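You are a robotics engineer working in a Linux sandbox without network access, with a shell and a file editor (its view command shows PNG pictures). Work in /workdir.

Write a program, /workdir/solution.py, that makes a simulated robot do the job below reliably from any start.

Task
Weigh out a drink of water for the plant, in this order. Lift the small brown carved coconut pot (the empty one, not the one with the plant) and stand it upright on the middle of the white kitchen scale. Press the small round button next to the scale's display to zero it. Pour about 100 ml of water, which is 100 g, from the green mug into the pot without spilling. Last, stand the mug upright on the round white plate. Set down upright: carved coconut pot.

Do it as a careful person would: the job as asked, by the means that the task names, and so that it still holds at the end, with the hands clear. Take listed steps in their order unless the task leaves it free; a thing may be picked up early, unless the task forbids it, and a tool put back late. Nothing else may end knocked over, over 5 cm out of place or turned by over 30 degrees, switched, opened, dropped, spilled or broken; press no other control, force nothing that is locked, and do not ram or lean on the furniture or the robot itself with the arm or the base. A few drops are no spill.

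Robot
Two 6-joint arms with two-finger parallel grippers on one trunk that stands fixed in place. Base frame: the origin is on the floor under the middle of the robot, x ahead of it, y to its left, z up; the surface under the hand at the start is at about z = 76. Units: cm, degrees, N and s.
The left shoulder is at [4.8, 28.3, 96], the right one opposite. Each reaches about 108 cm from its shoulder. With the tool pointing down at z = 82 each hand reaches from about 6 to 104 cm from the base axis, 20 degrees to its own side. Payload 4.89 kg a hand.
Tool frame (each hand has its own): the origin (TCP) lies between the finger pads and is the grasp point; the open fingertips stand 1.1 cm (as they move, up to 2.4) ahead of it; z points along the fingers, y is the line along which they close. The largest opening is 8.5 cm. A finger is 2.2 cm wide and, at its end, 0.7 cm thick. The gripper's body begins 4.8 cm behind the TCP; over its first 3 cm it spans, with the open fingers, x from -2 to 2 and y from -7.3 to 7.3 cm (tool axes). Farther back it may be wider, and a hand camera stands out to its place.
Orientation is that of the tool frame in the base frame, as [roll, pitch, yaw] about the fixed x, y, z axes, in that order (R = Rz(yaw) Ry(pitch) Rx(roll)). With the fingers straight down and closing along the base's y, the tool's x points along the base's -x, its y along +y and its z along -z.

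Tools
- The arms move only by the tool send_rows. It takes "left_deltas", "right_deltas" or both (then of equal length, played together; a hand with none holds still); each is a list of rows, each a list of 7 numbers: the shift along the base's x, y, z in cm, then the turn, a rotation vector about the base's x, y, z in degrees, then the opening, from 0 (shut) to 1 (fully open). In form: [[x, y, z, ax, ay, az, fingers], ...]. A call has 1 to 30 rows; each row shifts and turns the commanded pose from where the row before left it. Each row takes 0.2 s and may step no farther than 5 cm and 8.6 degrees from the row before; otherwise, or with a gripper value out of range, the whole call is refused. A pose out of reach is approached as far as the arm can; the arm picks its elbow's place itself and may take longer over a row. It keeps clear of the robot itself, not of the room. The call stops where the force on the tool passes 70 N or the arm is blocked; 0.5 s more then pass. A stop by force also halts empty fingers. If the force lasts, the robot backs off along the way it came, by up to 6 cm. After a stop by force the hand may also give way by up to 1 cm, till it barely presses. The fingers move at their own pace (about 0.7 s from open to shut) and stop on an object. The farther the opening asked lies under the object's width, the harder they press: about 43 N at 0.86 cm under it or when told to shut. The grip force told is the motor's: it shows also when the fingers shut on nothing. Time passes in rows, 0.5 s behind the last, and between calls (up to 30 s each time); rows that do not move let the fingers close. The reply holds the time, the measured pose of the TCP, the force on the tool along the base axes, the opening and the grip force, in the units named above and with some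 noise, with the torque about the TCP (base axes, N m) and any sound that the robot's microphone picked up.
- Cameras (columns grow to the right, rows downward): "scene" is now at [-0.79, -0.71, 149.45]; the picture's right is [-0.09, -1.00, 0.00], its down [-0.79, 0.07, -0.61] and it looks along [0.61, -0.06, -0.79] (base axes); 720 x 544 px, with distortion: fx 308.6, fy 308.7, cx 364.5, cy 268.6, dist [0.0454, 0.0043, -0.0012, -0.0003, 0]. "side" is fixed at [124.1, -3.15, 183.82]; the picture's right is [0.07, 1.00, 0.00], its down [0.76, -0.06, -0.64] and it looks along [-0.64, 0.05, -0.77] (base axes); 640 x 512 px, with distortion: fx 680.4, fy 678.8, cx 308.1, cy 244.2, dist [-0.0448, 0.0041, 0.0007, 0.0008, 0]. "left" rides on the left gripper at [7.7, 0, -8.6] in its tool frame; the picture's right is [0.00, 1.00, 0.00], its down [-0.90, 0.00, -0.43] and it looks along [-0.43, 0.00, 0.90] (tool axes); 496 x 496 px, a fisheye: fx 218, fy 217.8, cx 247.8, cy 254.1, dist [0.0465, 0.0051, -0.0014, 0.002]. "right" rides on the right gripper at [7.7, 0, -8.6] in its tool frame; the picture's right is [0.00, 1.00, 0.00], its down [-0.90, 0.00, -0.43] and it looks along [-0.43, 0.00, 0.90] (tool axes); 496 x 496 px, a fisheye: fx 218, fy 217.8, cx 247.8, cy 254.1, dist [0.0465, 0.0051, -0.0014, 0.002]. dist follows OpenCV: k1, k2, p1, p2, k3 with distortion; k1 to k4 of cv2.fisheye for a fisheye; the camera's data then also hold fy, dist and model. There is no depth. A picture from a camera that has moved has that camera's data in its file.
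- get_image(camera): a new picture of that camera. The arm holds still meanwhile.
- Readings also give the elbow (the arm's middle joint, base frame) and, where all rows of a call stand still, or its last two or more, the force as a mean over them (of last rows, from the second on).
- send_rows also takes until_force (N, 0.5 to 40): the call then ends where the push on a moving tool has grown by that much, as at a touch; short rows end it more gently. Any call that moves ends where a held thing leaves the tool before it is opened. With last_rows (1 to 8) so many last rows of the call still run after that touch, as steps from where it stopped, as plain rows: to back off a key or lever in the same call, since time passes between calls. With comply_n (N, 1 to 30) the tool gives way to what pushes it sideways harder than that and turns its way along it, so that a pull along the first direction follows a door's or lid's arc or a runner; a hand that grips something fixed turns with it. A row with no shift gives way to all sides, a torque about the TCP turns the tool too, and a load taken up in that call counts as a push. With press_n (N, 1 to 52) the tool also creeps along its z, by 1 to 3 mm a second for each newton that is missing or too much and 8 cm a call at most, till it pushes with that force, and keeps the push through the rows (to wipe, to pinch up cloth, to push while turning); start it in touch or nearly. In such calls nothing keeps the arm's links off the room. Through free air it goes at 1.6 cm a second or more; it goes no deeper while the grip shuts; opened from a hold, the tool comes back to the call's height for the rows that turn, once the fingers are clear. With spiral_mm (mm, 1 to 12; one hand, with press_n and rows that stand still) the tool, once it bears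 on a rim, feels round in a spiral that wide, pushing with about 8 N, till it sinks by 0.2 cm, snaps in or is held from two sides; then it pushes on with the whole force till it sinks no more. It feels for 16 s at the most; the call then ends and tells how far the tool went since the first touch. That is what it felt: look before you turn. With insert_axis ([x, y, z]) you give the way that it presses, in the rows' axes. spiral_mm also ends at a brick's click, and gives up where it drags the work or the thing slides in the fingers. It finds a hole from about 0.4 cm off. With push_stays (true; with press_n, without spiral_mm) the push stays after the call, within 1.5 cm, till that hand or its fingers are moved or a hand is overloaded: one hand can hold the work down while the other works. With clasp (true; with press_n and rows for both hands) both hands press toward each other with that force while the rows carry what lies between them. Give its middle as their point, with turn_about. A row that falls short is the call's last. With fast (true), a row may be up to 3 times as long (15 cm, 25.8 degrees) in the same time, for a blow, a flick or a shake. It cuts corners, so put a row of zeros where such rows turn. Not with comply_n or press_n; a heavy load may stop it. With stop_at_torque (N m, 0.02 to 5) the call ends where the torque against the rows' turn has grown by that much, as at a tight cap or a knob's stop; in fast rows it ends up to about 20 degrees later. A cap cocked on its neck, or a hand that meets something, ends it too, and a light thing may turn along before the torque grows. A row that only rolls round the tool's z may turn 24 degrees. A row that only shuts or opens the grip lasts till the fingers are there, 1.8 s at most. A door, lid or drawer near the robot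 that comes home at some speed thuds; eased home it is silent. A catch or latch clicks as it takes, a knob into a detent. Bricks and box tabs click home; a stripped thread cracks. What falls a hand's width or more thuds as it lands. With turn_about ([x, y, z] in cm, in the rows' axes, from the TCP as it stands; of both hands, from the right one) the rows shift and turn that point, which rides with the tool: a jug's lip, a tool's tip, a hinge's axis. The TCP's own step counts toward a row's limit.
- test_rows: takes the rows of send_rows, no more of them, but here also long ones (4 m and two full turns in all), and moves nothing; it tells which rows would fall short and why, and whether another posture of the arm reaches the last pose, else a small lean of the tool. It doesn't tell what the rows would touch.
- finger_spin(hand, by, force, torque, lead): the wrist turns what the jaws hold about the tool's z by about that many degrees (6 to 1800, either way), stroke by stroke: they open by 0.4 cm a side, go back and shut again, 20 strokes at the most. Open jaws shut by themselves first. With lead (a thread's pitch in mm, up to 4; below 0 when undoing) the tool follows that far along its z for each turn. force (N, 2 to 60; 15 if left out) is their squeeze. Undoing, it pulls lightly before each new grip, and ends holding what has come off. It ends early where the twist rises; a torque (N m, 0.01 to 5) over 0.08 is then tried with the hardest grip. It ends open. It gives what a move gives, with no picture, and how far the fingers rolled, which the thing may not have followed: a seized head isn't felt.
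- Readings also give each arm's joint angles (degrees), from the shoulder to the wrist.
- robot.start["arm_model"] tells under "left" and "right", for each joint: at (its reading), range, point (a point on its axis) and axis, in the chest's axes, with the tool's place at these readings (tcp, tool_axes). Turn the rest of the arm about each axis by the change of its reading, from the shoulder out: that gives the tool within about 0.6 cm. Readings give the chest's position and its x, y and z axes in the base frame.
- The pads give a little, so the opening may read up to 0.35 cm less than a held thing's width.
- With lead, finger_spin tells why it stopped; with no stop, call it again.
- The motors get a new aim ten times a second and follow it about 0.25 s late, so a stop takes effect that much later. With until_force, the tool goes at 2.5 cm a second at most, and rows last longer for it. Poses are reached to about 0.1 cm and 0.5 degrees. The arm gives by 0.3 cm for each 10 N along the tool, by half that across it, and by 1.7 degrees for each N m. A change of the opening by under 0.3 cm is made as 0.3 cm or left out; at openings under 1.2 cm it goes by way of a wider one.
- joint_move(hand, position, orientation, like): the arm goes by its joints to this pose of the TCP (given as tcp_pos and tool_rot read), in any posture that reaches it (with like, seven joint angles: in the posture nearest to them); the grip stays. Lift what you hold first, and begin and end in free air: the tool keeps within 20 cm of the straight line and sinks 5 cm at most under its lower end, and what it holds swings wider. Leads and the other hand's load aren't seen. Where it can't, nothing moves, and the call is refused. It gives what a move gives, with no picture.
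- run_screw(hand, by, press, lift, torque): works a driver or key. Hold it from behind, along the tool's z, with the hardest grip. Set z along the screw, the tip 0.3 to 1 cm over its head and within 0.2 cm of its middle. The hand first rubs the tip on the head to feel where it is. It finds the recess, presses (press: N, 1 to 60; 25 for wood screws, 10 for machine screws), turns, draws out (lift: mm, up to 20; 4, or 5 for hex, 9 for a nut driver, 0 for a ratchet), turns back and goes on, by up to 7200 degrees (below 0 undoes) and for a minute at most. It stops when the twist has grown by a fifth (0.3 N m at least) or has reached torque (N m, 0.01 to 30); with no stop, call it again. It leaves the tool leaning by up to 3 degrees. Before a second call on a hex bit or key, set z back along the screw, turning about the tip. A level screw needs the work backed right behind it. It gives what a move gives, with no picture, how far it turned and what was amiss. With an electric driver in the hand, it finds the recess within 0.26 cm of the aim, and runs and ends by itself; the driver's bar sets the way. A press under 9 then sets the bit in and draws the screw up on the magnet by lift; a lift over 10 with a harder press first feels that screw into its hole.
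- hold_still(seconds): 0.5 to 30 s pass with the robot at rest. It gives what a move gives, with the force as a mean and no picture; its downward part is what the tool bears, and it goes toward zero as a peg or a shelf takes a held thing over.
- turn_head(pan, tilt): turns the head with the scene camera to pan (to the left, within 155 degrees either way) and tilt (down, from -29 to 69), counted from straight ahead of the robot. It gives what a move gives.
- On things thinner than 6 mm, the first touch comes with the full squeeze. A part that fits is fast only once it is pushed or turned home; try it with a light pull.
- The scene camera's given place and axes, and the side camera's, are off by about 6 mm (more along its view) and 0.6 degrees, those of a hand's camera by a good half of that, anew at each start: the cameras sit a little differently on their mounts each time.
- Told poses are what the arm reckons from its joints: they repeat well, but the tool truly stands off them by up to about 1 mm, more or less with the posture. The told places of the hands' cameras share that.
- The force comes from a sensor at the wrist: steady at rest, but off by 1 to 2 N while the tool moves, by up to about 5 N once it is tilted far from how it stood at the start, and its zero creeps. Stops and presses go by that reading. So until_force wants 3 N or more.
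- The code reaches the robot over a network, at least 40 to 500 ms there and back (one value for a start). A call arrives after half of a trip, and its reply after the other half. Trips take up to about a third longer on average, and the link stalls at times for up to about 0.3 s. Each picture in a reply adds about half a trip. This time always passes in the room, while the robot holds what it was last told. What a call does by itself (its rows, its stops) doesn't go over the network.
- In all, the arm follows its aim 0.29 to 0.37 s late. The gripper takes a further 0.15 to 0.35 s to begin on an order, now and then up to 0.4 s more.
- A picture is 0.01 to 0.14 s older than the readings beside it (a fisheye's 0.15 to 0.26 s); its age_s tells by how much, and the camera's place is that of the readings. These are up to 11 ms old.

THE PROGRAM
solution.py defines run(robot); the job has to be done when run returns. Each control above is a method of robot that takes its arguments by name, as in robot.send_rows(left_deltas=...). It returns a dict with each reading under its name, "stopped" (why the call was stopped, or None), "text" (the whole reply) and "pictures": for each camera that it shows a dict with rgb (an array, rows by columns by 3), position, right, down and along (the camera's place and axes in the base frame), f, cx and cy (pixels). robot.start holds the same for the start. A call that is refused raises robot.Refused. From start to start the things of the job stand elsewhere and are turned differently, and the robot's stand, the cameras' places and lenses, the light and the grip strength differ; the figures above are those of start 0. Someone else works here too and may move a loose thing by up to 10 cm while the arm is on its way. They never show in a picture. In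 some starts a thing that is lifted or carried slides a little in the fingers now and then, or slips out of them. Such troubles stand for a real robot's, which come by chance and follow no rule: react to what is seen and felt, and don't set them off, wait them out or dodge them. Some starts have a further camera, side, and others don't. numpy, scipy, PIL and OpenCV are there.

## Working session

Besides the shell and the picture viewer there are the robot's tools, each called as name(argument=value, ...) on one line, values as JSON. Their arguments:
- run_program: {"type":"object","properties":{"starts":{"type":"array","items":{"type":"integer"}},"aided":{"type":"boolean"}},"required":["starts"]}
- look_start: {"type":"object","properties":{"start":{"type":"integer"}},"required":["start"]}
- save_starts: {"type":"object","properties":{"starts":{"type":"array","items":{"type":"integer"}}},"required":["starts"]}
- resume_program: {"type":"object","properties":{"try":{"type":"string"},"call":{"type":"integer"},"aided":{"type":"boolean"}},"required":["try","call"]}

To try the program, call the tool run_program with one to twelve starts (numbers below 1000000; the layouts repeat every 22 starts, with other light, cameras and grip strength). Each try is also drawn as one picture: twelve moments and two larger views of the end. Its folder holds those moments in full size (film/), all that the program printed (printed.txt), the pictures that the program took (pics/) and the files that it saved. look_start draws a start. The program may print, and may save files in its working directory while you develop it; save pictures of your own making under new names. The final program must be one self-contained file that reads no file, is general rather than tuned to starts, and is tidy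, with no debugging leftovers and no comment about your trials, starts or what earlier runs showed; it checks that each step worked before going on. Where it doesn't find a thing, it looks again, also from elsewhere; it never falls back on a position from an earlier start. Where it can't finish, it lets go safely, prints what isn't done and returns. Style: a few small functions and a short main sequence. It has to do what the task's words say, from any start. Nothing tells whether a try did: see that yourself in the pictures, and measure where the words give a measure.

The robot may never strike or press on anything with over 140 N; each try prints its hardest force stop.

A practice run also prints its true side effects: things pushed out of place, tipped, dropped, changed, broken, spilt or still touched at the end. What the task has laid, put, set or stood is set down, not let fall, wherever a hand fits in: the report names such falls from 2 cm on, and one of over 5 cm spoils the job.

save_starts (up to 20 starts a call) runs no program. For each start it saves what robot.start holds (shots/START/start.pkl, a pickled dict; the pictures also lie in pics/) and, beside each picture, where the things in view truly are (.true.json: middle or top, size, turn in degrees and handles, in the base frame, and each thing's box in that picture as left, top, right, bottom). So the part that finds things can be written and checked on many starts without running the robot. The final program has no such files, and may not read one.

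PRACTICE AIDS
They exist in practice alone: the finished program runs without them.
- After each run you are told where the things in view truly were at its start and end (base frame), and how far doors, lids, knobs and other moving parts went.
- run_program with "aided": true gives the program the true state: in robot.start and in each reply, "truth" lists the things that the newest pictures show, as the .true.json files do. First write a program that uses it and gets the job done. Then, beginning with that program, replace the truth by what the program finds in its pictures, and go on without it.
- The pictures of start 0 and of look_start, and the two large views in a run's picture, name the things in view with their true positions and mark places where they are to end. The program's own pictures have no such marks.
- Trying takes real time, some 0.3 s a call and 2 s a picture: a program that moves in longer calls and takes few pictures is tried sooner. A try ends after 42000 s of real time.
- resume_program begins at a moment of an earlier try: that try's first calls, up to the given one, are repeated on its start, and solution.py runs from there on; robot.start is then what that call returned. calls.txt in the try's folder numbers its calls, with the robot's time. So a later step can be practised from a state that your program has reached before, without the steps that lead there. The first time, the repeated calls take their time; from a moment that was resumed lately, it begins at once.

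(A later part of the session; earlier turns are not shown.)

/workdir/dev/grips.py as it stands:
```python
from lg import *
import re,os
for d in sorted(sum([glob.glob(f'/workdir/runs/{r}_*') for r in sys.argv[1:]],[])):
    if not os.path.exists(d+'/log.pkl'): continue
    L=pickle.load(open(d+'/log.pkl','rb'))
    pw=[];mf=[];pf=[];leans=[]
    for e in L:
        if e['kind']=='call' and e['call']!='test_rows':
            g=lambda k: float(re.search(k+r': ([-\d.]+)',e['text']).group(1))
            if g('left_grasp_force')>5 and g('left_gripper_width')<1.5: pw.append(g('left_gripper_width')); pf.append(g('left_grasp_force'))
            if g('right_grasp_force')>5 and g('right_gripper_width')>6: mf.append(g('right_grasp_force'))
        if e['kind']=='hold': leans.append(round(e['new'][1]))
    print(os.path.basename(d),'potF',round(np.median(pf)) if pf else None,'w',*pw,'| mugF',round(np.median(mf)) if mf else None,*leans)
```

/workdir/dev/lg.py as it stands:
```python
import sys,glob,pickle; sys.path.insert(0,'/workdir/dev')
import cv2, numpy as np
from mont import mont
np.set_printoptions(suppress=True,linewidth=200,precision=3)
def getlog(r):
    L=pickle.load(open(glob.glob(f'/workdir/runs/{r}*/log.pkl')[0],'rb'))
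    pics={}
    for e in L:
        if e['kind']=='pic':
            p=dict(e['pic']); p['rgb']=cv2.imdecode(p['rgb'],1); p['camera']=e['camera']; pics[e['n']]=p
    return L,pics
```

run_program(starts=[122,123,124,125,126,127,128,129,130,131,132,133])

```text
start 122: the program ran to its end; ended at 368 s after 196 calls; force stops 0; side effects: none; picture: runs/028_start122/film.png
truly, at the start (base frame, cm): carved coconut bowl middle [63.8, 15.2, 82.3], turned 180.0 degrees; kitchen scale pan top [66.8, -10.0, 77.8], turned -90.0 degrees; kitchen scale tare button middle [56.4, -15.5, 77.9], slid to -0.0 (shut 0.0, open 0.2); mug middle [30.8, -3.6, 80.3], turned 177.0 degrees; dessert plate middle [54.0, -37.9, 77.0], turned 55.0 degrees; jade plant middle [61.0, 27.5, 85.4], turned 180.0 degrees; glass table mat middle [70.0, 22.3, 76.2], turned 180.0 degrees; lighter middle [73.6, 23.5, 76.9], turned -138.0 degrees
truly, at the end (base frame, cm): carved coconut bowl middle [67.0, -9.8, 83.7], turned -169.0 degrees; kitchen scale pan top [66.8, -10.0, 77.8], turned -90.0 degrees; kitchen scale tare button middle [56.4, -15.5, 77.9], slid to -0.0 (shut 0.0, open 0.2); mug middle [55.3, -38.6, 81.1], turned -24.0 degrees; dessert plate middle [54.0, -37.9, 77.0], turned 55.0 degrees; jade plant middle [61.0, 27.5, 85.4], turned 180.0 degrees
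truly, parts that move: kitchen scale tare button slides from 0 (shut) to 2 (open) mm: -0 at the start, -0 to 1.5 on the way, -0 at the end
weigh [0, 0]
weigh [0, 0]
tip 60.0 -> 60.0 lean 24.9
weigh [61, 61]
tip 68.0 -> 68.0 lean 25.1
weigh [99, 99]
Done: the pot holds 99 g of water.
real 1543 robot 367.2

start 123: the program ran to its end; ended at 312 s after 196 calls; force stops 0; side effects: none; picture: runs/028_start123/film.png
truly, at the start (base frame, cm): carved coconut bowl middle [63.8, 15.2, 82.3], turned 180.0 degrees; kitchen scale pan top [66.8, -10.0, 77.8], turned -90.0 degrees; kitchen scale tare button middle [56.4, -15.5, 77.9], slid to -0.0 (shut 0.0, open 0.2); mug middle [44.9, 0.0, 80.3], turned 44.0 degrees; dessert plate middle [39.0, -21.2, 77.0], turned -178.0 degrees; jade plant middle [61.0, 27.5, 85.4], turned 180.0 degrees; kitchen scale middle [65.0, -10.0, 76.9], turned -90.0 degrees; glass table mat middle [70.0, 22.3, 76.2], turned 180.0 degrees; lighter middle [73.6, 23.5, 76.9], turned -138.0 degrees
truly, at the end (base frame, cm): carved coconut bowl middle [66.8, -9.4, 83.7], turned -179.0 degrees; kitchen scale pan top [66.8, -10.0, 77.8], turned -90.0 degrees; kitchen scale tare button middle [56.4, -15.5, 77.9], slid to -0.0 (shut 0.0, open 0.2); mug middle [40.3, -21.7, 81.1], turned -24.0 degrees; dessert plate middle [39.0, -21.2, 77.0], turned -178.0 degrees; jade plant middle [61.0, 27.5, 85.4], turned 180.0 degrees
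truly, parts that move: kitchen scale tare button slides from 0 (shut) to 2 (open) mm: -0 at the start, -0 to 1.6 on the way, -0 at the end
weigh [0, 0]
weigh [0, 0]
[34] hold [ 1.21  0.07 -2.34] 24.5 -> [ 0.82  0.04 -2.28] 18.1 share 0.77
tip 60.0 -> 60.0 lean 18.9
weigh [64, 64]
tip 67.4 -> 67.4 lean 18.9
weigh [100, 100]
[48] hold [ 0.85  0.04 -2.3 ] 18.5 -> [ 0.49  0.06 -2.05] 14.6 share 0.81
Done: the pot holds 100 g of water.
real 1378 robot 311.5

start 124: the program ran to its end; ended at 315 s after 205 calls; force stops 0; side effects: none; picture: runs/028_start124/film.png
truly, at the start (base frame, cm): carved coconut bowl middle [63.8, 15.2, 82.3], turned 180.0 degrees; kitchen scale pan top [66.8, -10.0, 77.8], turned -90.0 degrees; kitchen scale tare button middle [56.4, -15.5, 77.9], slid to -0.0 (shut 0.0, open 0.2); mug middle [36.2, 1.3, 80.3], turned -126.0 degrees; dessert plate middle [37.7, -30.7, 77.0], turned 39.0 degrees; jade plant middle [61.0, 27.5, 85.4], turned 180.0 degrees; glass table mat middle [70.0, 22.3, 76.2], turned 180.0 degrees; lighter middle [73.6, 23.5, 76.9], turned -138.0 degrees
truly, at the end (base frame, cm): carved coconut bowl middle [66.8, -9.9, 83.7], turned -169.0 degrees; kitchen scale pan top [66.8, -10.0, 77.8], turned -90.0 degrees; kitchen scale tare button middle [56.4, -15.5, 77.9], slid to -0.0 (shut 0.0, open 0.2); mug middle [37.5, -32.2, 81.1], turned -98.0 degrees; dessert plate middle [37.7, -30.7, 77.0], turned 39.0 degrees; jade plant middle [61.0, 27.5, 85.4], turned 180.0 degrees
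truly, parts that move: kitchen scale tare button slides from 0 (shut) to 2 (open) mm: -0 at the start, -0 to 1.1 on the way, -0 at the end
weigh [0, 0]
weigh [0, 0]
tip 60.0 -> 60.0 lean 25.5
weigh [59, 59]
tip 68.5 -> 68.5 lean 25.9
weigh [102, 102]
Done: the pot holds 102 g of water.
real 1402 robot 314.6

start 125: the program ran to its end; ended at 392 s after 258 calls; force stops 0; side effects: none; picture: runs/028_start125/film.png
truly, at the start (base frame, cm): carved coconut bowl middle [63.8, 15.2, 82.3], turned 180.0 degrees; kitchen scale pan top [66.8, -10.0, 77.8], turned -90.0 degrees; kitchen scale tare button middle [56.4, -15.5, 77.9], slid to -0.0 (shut 0.0, open 0.2); mug middle [42.4, 0.4, 80.3], turned -55.0 degrees; dessert plate middle [47.4, -37.5, 77.0], turned 19.0 degrees; jade plant middle [61.0, 27.5, 85.4], turned 180.0 degrees
truly, at the end (base frame, cm): carved coconut bowl middle [67.1, -9.8, 83.7], turned -165.0 degrees; kitchen scale pan top [66.8, -10.0, 77.8], turned -90.0 degrees; kitchen scale tare button middle [56.4, -15.5, 77.9], slid to -0.0 (shut 0.0, open 0.2); mug middle [47.2, -39.0, 81.1], turned -97.0 degrees; dessert plate middle [47.4, -37.5, 77.0], turned 19.0 degrees; jade plant middle [61.0, 27.5, 85.4], turned 180.0 degrees
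truly, parts that move: kitchen scale tare button slides from 0 (shut) to 2 (open) mm: -0 at the start, -0 to 1.5 on the way, -0 at the end
[2] see_scale far [ 66.5 -11.5  77.8   0. ] [64.7 -9.8 77.9  0.9]
weigh [0, 0]
weigh [0, 0]
[36] hold [ 1.3   0.   -2.48] 25.8 -> [-0.21 -0.06 -2.11] 5.0 share 1.0
FAIL [36] t=228.3 pour_and_stand_mug_on_plate: Failed("the mug isn't held well") ['pour', 'tip_mug', 'tip_mug', 'check_hold', 'check_hold']
weigh [0, 0]
tip 60.0 -> 60.0 lean 25.4
weigh [57, 57]
tip 68.9 -> 68.9 lean 25.6
weigh [102, 102]
Done: the pot holds 102 g of water.
real 1704 robot 391.6

start 126: the program ran to its end; ended at 340 s after 195 calls; force stops 0; side effects: none; picture: runs/028_start126/film.png
truly, at the start (base frame, cm): carved coconut bowl middle [63.8, 10.2, 82.3], turned -180.0 degrees; kitchen scale pan top [66.8, -15.0, 77.8], turned -90.0 degrees; kitchen scale tare button middle [56.4, -20.5, 77.9], slid to -0.0 (shut 0.0, open 0.2); mug middle [31.9, -3.3, 80.3], turned -149.0 degrees; dessert plate middle [56.7, -37.7, 77.0], turned 136.0 degrees; jade plant middle [61.0, 22.5, 85.4], turned -180.0 degrees; glass table mat middle [70.0, 17.3, 76.2], turned -180.0 degrees; lighter middle [73.6, 18.5, 76.9], turned -138.0 degrees; kitchen scale middle [65.0, -15.0, 76.9], turned -90.0 degrees
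truly, at the end (base frame, cm): carved coconut bowl middle [66.9, -14.8, 83.7], turned -170.0 degrees; kitchen scale pan top [66.8, -15.0, 77.8], turned -90.0 degrees; kitchen scale tare button middle [56.4, -20.5, 77.9], slid to -0.0 (shut 0.0, open 0.2); mug middle [56.5, -39.2, 81.1], turned -98.0 degrees; dessert plate middle [56.7, -37.7, 77.0], turned 136.0 degrees; jade plant middle [61.0, 22.5, 85.4], turned -180.0 degrees
truly, parts that move: kitchen scale tare button slides from 0 (shut) to 2 (open) mm: -0 at the start, -0 to 1.4 on the way, -0 at the end
weigh [0, 0]
weigh [0, 0]
tip 60.0 -> 60.0 lean 25.5
weigh [61, 61]
tip 68.0 -> 68.0 lean 25.3
weigh [99, 99]
Done: the pot holds 99 g of water.
real 1471 robot 339.9

start 127: the program ran to its end; ended at 695 s after 383 calls; force stops 0; side effects: none; picture: runs/028_start127/film.png
truly, at the start (base frame, cm): carved coconut bowl middle [63.8, 10.2, 82.3], turned -180.0 degrees; kitchen scale pan top [66.8, -15.0, 77.8], turned -90.0 degrees; kitchen scale tare button middle [56.4, -20.5, 77.9], slid to -0.0 (shut 0.0, open 0.2); mug middle [35.4, -8.7, 80.3], turned 3.0 degrees; dessert plate middle [35.0, -30.7, 77.0], turned -137.0 degrees; jade plant middle [61.0, 22.5, 85.4], turned -180.0 degrees; glass table mat middle [70.0, 17.3, 76.2], turned -180.0 degrees; lighter middle [73.6, 18.5, 76.9], turned -138.0 degrees
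truly, at the end (base frame, cm): carved coconut bowl middle [66.9, -14.9, 83.7], turned 177.0 degrees; kitchen scale pan top [66.8, -15.0, 77.8], turned -90.0 degrees; kitchen scale tare button middle [56.4, -20.5, 77.9], slid to -0.0 (shut 0.0, open 0.2); mug middle [35.7, -32.0, 81.1], turned -59.0 degrees; dessert plate middle [35.0, -30.7, 77.0], turned -137.0 degrees; jade plant middle [61.0, 22.5, 85.4], turned -180.0 degrees
truly, parts that move: kitchen scale tare button slides from 0 (shut) to 2 (open) mm: -0 at the start, -0 to 1.4 on the way, -0 at the end
weigh [0, 0]
[33] hold [ 1.18  0.04 -2.43] 25.5 -> [ 1.18  0.04 -2.43] 25.5 share 0.36
FAIL [33] t=254.8 pour_and_stand_mug_on_plate: Failed("the mug isn't held well") ['pick_mug', 'check_hold', 'check_hold']
[41] hold [ 1.28  0.03 -2.3 ] 25.8 -> [0.2  0.05 0.62] 20.5 share 0.67
FAIL [41] t=317.8 pour_and_stand_mug_on_plate: Failed("the mug isn't held well") ['pick_mug', 'check_hold', 'check_hold']
[49] hold [ 1.33  0.03 -2.43] 25.1 -> [ 1.33  0.03 -2.43] 25.1 share 0.32
FAIL [49] t=382.6 pour_and_stand_mug_on_plate: Failed("the mug isn't held well") ['pick_mug', 'check_hold', 'check_hold']
weigh [0, 0]
[63] hold [ 1.    0.1  -2.44] 24.5 -> [ 0.2   0.09 -2.34] 10.5 share 0.77
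tip 60.0 -> 46.0 lean 10.5
weigh [6, 6]
tip 65.4 -> 65.4 lean 10.7
weigh [89, 89]
[75] hold [ 0.21  0.11 -2.33] 10.4 -> [-0.24  0.12 -2.01] 4.8 share 0.63
FAIL [75] t=546.3 pour_and_stand_mug_on_plate: Failed("the mug isn't held well") ['pour', 'tip_mug', 'tip_mug', 'check_hold', 'check_hold']
weigh [98, 98]
Done: the pot holds 98 g of water.
real 3046 robot 694.2

start 128: the program ran to its end; ended at 361 s after 197 calls; force stops 0; side effects: none; picture: runs/028_start128/film.png
truly, at the start (base frame, cm): carved coconut bowl middle [63.8, 10.2, 82.3], turned 180.0 degrees; kitchen scale pan top [66.8, -15.0, 77.8], turned -90.0 degrees; kitchen scale tare button middle [56.4, -20.5, 77.9], slid to -0.0 (shut 0.0, open 0.2); mug middle [30.9, 0.4, 80.3], turned -18.0 degrees; dessert plate middle [33.4, -15.9, 77.0], turned 94.0 degrees; jade plant middle [61.0, 22.5, 85.4], turned 180.0 degrees; glass table mat middle [70.0, 17.3, 76.2], turned 180.0 degrees; lighter middle [73.6, 18.5, 76.9], turned -138.0 degrees
truly, at the end (base frame, cm): carved coconut bowl middle [66.8, -14.7, 83.7], turned -174.0 degrees; kitchen scale pan top [66.8, -15.0, 77.8], turned -90.0 degrees; kitchen scale tare button middle [56.4, -20.5, 77.9], slid to -0.0 (shut 0.0, open 0.2); mug middle [33.7, -17.3, 81.1], turned -78.0 degrees; dessert plate middle [33.4, -15.9, 77.0], turned 94.0 degrees; jade plant middle [61.0, 22.5, 85.4], turned 180.0 degrees
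truly, parts that move: kitchen scale tare button slides from 0 (shut) to 2 (open) mm: -0 at the start, -0 to 1.5 on the way, -0 at the end
weigh [0, 0]
weigh [0, 0]
tip 60.0 -> 60.0 lean 25.4
weigh [60, 60]
tip 68.2 -> 68.2 lean 25.2
weigh [101, 101]
Done: the pot holds 101 g of water.
real 1498 robot 360.5

start 129: the program ran to its end; ended at 417 s after 221 calls; force stops 0; side effects: none; picture: runs/028_start129/film.png
truly, at the start (base frame, cm): carved coconut bowl middle [63.8, 20.2, 82.3], turned 180.0 degrees; kitchen scale pan top [66.8, -5.0, 77.8], turned -90.0 degrees; kitchen scale tare button middle [56.4, -10.5, 77.9], slid to -0.0 (shut 0.0, open 0.2); mug middle [46.4, 9.0, 80.3], turned 91.0 degrees; dessert plate middle [41.2, -6.8, 77.0], turned 178.0 degrees; jade plant middle [61.0, 32.5, 85.4], turned 180.0 degrees; glass table mat middle [70.0, 27.3, 76.2], turned 180.0 degrees; lighter middle [73.6, 28.5, 76.9], turned -138.0 degrees; kitchen scale middle [65.0, -5.0, 76.9], turned -90.0 degrees
truly, at the end (base frame, cm): carved coconut bowl middle [66.9, -5.1, 83.7], turned 169.0 degrees; kitchen scale pan top [66.8, -5.0, 77.8], turned -90.0 degrees; kitchen scale tare button middle [56.4, -10.5, 77.9], slid to -0.0 (shut 0.0, open 0.2); mug middle [42.6, -7.3, 81.1], turned -22.0 degrees; dessert plate middle [41.2, -6.8, 77.0], turned 178.0 degrees; jade plant middle [61.0, 32.5, 85.4], turned 180.0 degrees
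truly, parts that move: kitchen scale tare button slides from 0 (shut) to 2 (open) mm: -0 at the start, -0 to 1.5 on the way, -0 at the end
[19] see_mouth NONE share 0.27 guess [63.7 20.  88.4] true None
FAIL [19] t=120.5 stand_pot_on_scale: NotThere("the pot can't be made out from near by") ['pick_pot', 'settle_over']
weigh [0, 0]
weigh [0, 0]
tip 60.0 -> 60.0 lean 25.3
weigh [60, 60]
tip 68.2 -> 68.2 lean 25.3
weigh [100, 100]
Done: the pot holds 100 g of water.
real 1546 robot 416.5

start 130: the program ran to its end; ended at 345 s after 205 calls; force stops 0; side effects: none; picture: runs/028_start130/film.png
truly, at the start (base frame, cm): carved coconut bowl middle [63.8, 20.2, 82.3], turned -180.0 degrees; kitchen scale pan top [66.8, -5.0, 77.8], turned -90.0 degrees; kitchen scale tare button middle [56.4, -10.5, 77.9], slid to -0.0 (shut 0.0, open 0.2); mug middle [45.4, 4.5, 80.3], turned -169.0 degrees; dessert plate middle [36.2, -15.5, 77.0], turned 55.0 degrees; jade plant middle [61.0, 32.5, 85.4], turned -180.0 degrees; glass table mat middle [70.0, 27.3, 76.2], turned -180.0 degrees; lighter middle [73.6, 28.5, 76.9], turned -138.0 degrees
truly, at the end (base frame, cm): carved coconut bowl middle [66.9, -4.6, 83.7], turned -165.0 degrees; kitchen scale pan top [66.8, -5.0, 77.8], turned -90.0 degrees; kitchen scale tare button middle [56.4, -10.5, 77.9], slid to -0.0 (shut 0.0, open 0.2); mug middle [37.5, -16.0, 81.1], turned -24.0 degrees; dessert plate middle [36.2, -15.5, 77.0], turned 55.0 degrees; jade plant middle [61.0, 32.5, 85.4], turned 180.0 degrees
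truly, parts that move: kitchen scale tare button slides from 0 (shut) to 2 (open) mm: -0 at the start, -0 to 1.5 on the way, -0 at the end
weigh [0, 0]
weigh [0, 0]
[36] hold [ 1.25  0.05 -2.4 ] 25.7 -> [ 0.86 -0.07 -2.31] 20.5 share 0.78
tip 60.0 -> 60.0 lean 21.8
weigh [66, 66]
tip 67.0 -> 67.0 lean 21.6
weigh [98, 98]
Done: the pot holds 98 g of water.
real 1431 robot 344.6

start 131: the program ran to its end; ended at 306 s after 203 calls; force stops 0; side effects: none; picture: runs/028_start131/film.png
truly, at the start (base frame, cm): carved coconut bowl middle [63.8, 10.2, 82.3], turned 180.0 degrees; kitchen scale pan top [66.8, -15.0, 77.8], turned -90.0 degrees; kitchen scale tare button middle [56.4, -20.5, 77.9], slid to -0.0 (shut 0.0, open 0.2); mug middle [38.1, 1.8, 80.3], turned -118.0 degrees; dessert plate middle [58.4, -39.2, 77.0], turned 62.0 degrees; jade plant middle [61.0, 22.5, 85.4], turned 180.0 degrees; glass table mat middle [70.0, 17.3, 76.2], turned 180.0 degrees; lighter middle [73.6, 18.5, 76.9], turned -138.0 degrees; kitchen scale middle [65.0, -15.0, 76.9], turned -90.0 degrees
truly, at the end (base frame, cm): carved coconut bowl middle [66.7, -14.7, 83.7], turned -178.0 degrees; kitchen scale pan top [66.8, -15.0, 77.8], turned -90.0 degrees; kitchen scale tare button middle [56.4, -20.5, 77.9], slid to -0.0 (shut 0.0, open 0.2); mug middle [58.2, -40.7, 81.1], turned -97.0 degrees; dessert plate middle [58.4, -39.2, 77.0], turned 62.0 degrees; jade plant middle [61.0, 22.5, 85.4], turned 180.0 degrees
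truly, parts that move: kitchen scale tare button slides from 0 (shut) to 2 (open) mm: -0 at the start, -0 to 1.4 on the way, -0 at the end
weigh [0, 0]
weigh [0, 0]
tip 60.0 -> 60.0 lean 25.7
weigh [57, 57]
tip 68.9 -> 68.9 lean 25.6
weigh [101, 101]
Done: the pot holds 101 g of water.
real 1372 robot 306.0

start 132: the program ran to its end; ended at 397 s after 203 calls; force stops 0; side effects: none; picture: runs/028_start132/film.png
truly, at the start (base frame, cm): carved coconut bowl middle [63.8, 15.2, 82.3], turned 180.0 degrees; kitchen scale pan top [66.8, -10.0, 77.8], turned -90.0 degrees; kitchen scale tare button middle [56.4, -15.5, 77.9], slid to -0.0 (shut 0.0, open 0.2); mug middle [47.9, 7.9, 80.3], turned 69.0 degrees; dessert plate middle [36.0, -12.2, 77.0], turned 26.0 degrees; jade plant middle [61.0, 27.5, 85.4], turned 180.0 degrees; glass table mat middle [70.0, 22.3, 76.2], turned 180.0 degrees; lighter middle [73.6, 23.5, 76.9], turned -138.0 degrees
truly, at the end (base frame, cm): carved coconut bowl middle [66.9, -10.1, 83.7], turned -168.0 degrees; kitchen scale pan top [66.8, -10.0, 77.8], turned -90.0 degrees; kitchen scale tare button middle [56.4, -15.5, 77.9], slid to -0.0 (shut 0.0, open 0.2); mug middle [37.3, -12.8, 81.1], turned -24.0 degrees; dessert plate middle [36.0, -12.2, 77.0], turned 26.0 degrees; jade plant middle [61.0, 27.5, 85.4], turned 180.0 degrees
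truly, parts that move: kitchen scale tare button slides from 0 (shut) to 2 (open) mm: -0 at the start, -0 to 1.5 on the way, -0 at the end
weigh [0, 0]
weigh [0, 0]
[39] hold [ 1.17  0.09 -2.45] 25.4 -> [ 1.04  0.05 -2.45] 21.7 share 0.79
tip 60.0 -> 56.3 lean 21.7
weigh [57, 57]
tip 65.2 -> 65.2 lean 20.8
weigh [92, 92]
[51] hold [ 1.01  0.03 -2.45] 20.9 -> [ 0.68  0.08 -2.33] 17.0 share 0.8
Done: the pot holds 92 g of water.
real 1527 robot 396.1

start 133: the program ran to its end; ended at 347 s after 221 calls; force stops 0; side effects: none; picture: runs/028_start133/film.png
truly, at the start (base frame, cm): carved coconut bowl middle [63.8, 15.2, 82.3], turned 180.0 degrees; kitchen scale pan top [66.8, -10.0, 77.8], turned -90.0 degrees; kitchen scale tare button middle [56.4, -15.5, 77.9], slid to -0.0 (shut 0.0, open 0.2); mug middle [48.8, 7.3, 80.3], turned 78.0 degrees; dessert plate middle [38.8, -12.6, 77.0], turned -131.0 degrees; jade plant middle [61.0, 27.5, 85.4], turned 180.0 degrees; kitchen scale middle [65.0, -10.0, 76.9], turned -90.0 degrees; glass table mat middle [70.0, 22.3, 76.2], turned 180.0 degrees
truly, at the end (base frame, cm): carved coconut bowl middle [67.2, -10.2, 83.7], turned 171.0 degrees; kitchen scale pan top [66.8, -10.0, 77.8], turned -90.0 degrees; kitchen scale tare button middle [56.4, -15.5, 77.9], slid to -0.0 (shut 0.0, open 0.2); mug middle [40.2, -13.1, 81.1], turned -23.0 degrees; dessert plate middle [38.8, -12.6, 77.0], turned -131.0 degrees; jade plant middle [61.0, 27.5, 85.4], turned 180.0 degrees
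truly, parts that move: kitchen scale tare button slides from 0 (shut) to 2 (open) mm: -0 at the start, -0 to 1.4 on the way, -0 at the end
[19] see_mouth NONE share 0.37 guess [63.8 15.  88.4] true None
FAIL [19] t=98.7 stand_pot_on_scale: NotThere("the pot can't be made out from near by") ['pick_pot', 'settle_over']
weigh [0, 0]
weigh [0, 0]
tip 60.0 -> 60.0 lean 25.1
weigh [61, 61]
tip 68.0 -> 68.0 lean 24.8
weigh [101, 101]
Done: the pot holds 101 g of water.
real 1466 robot 346.5
```

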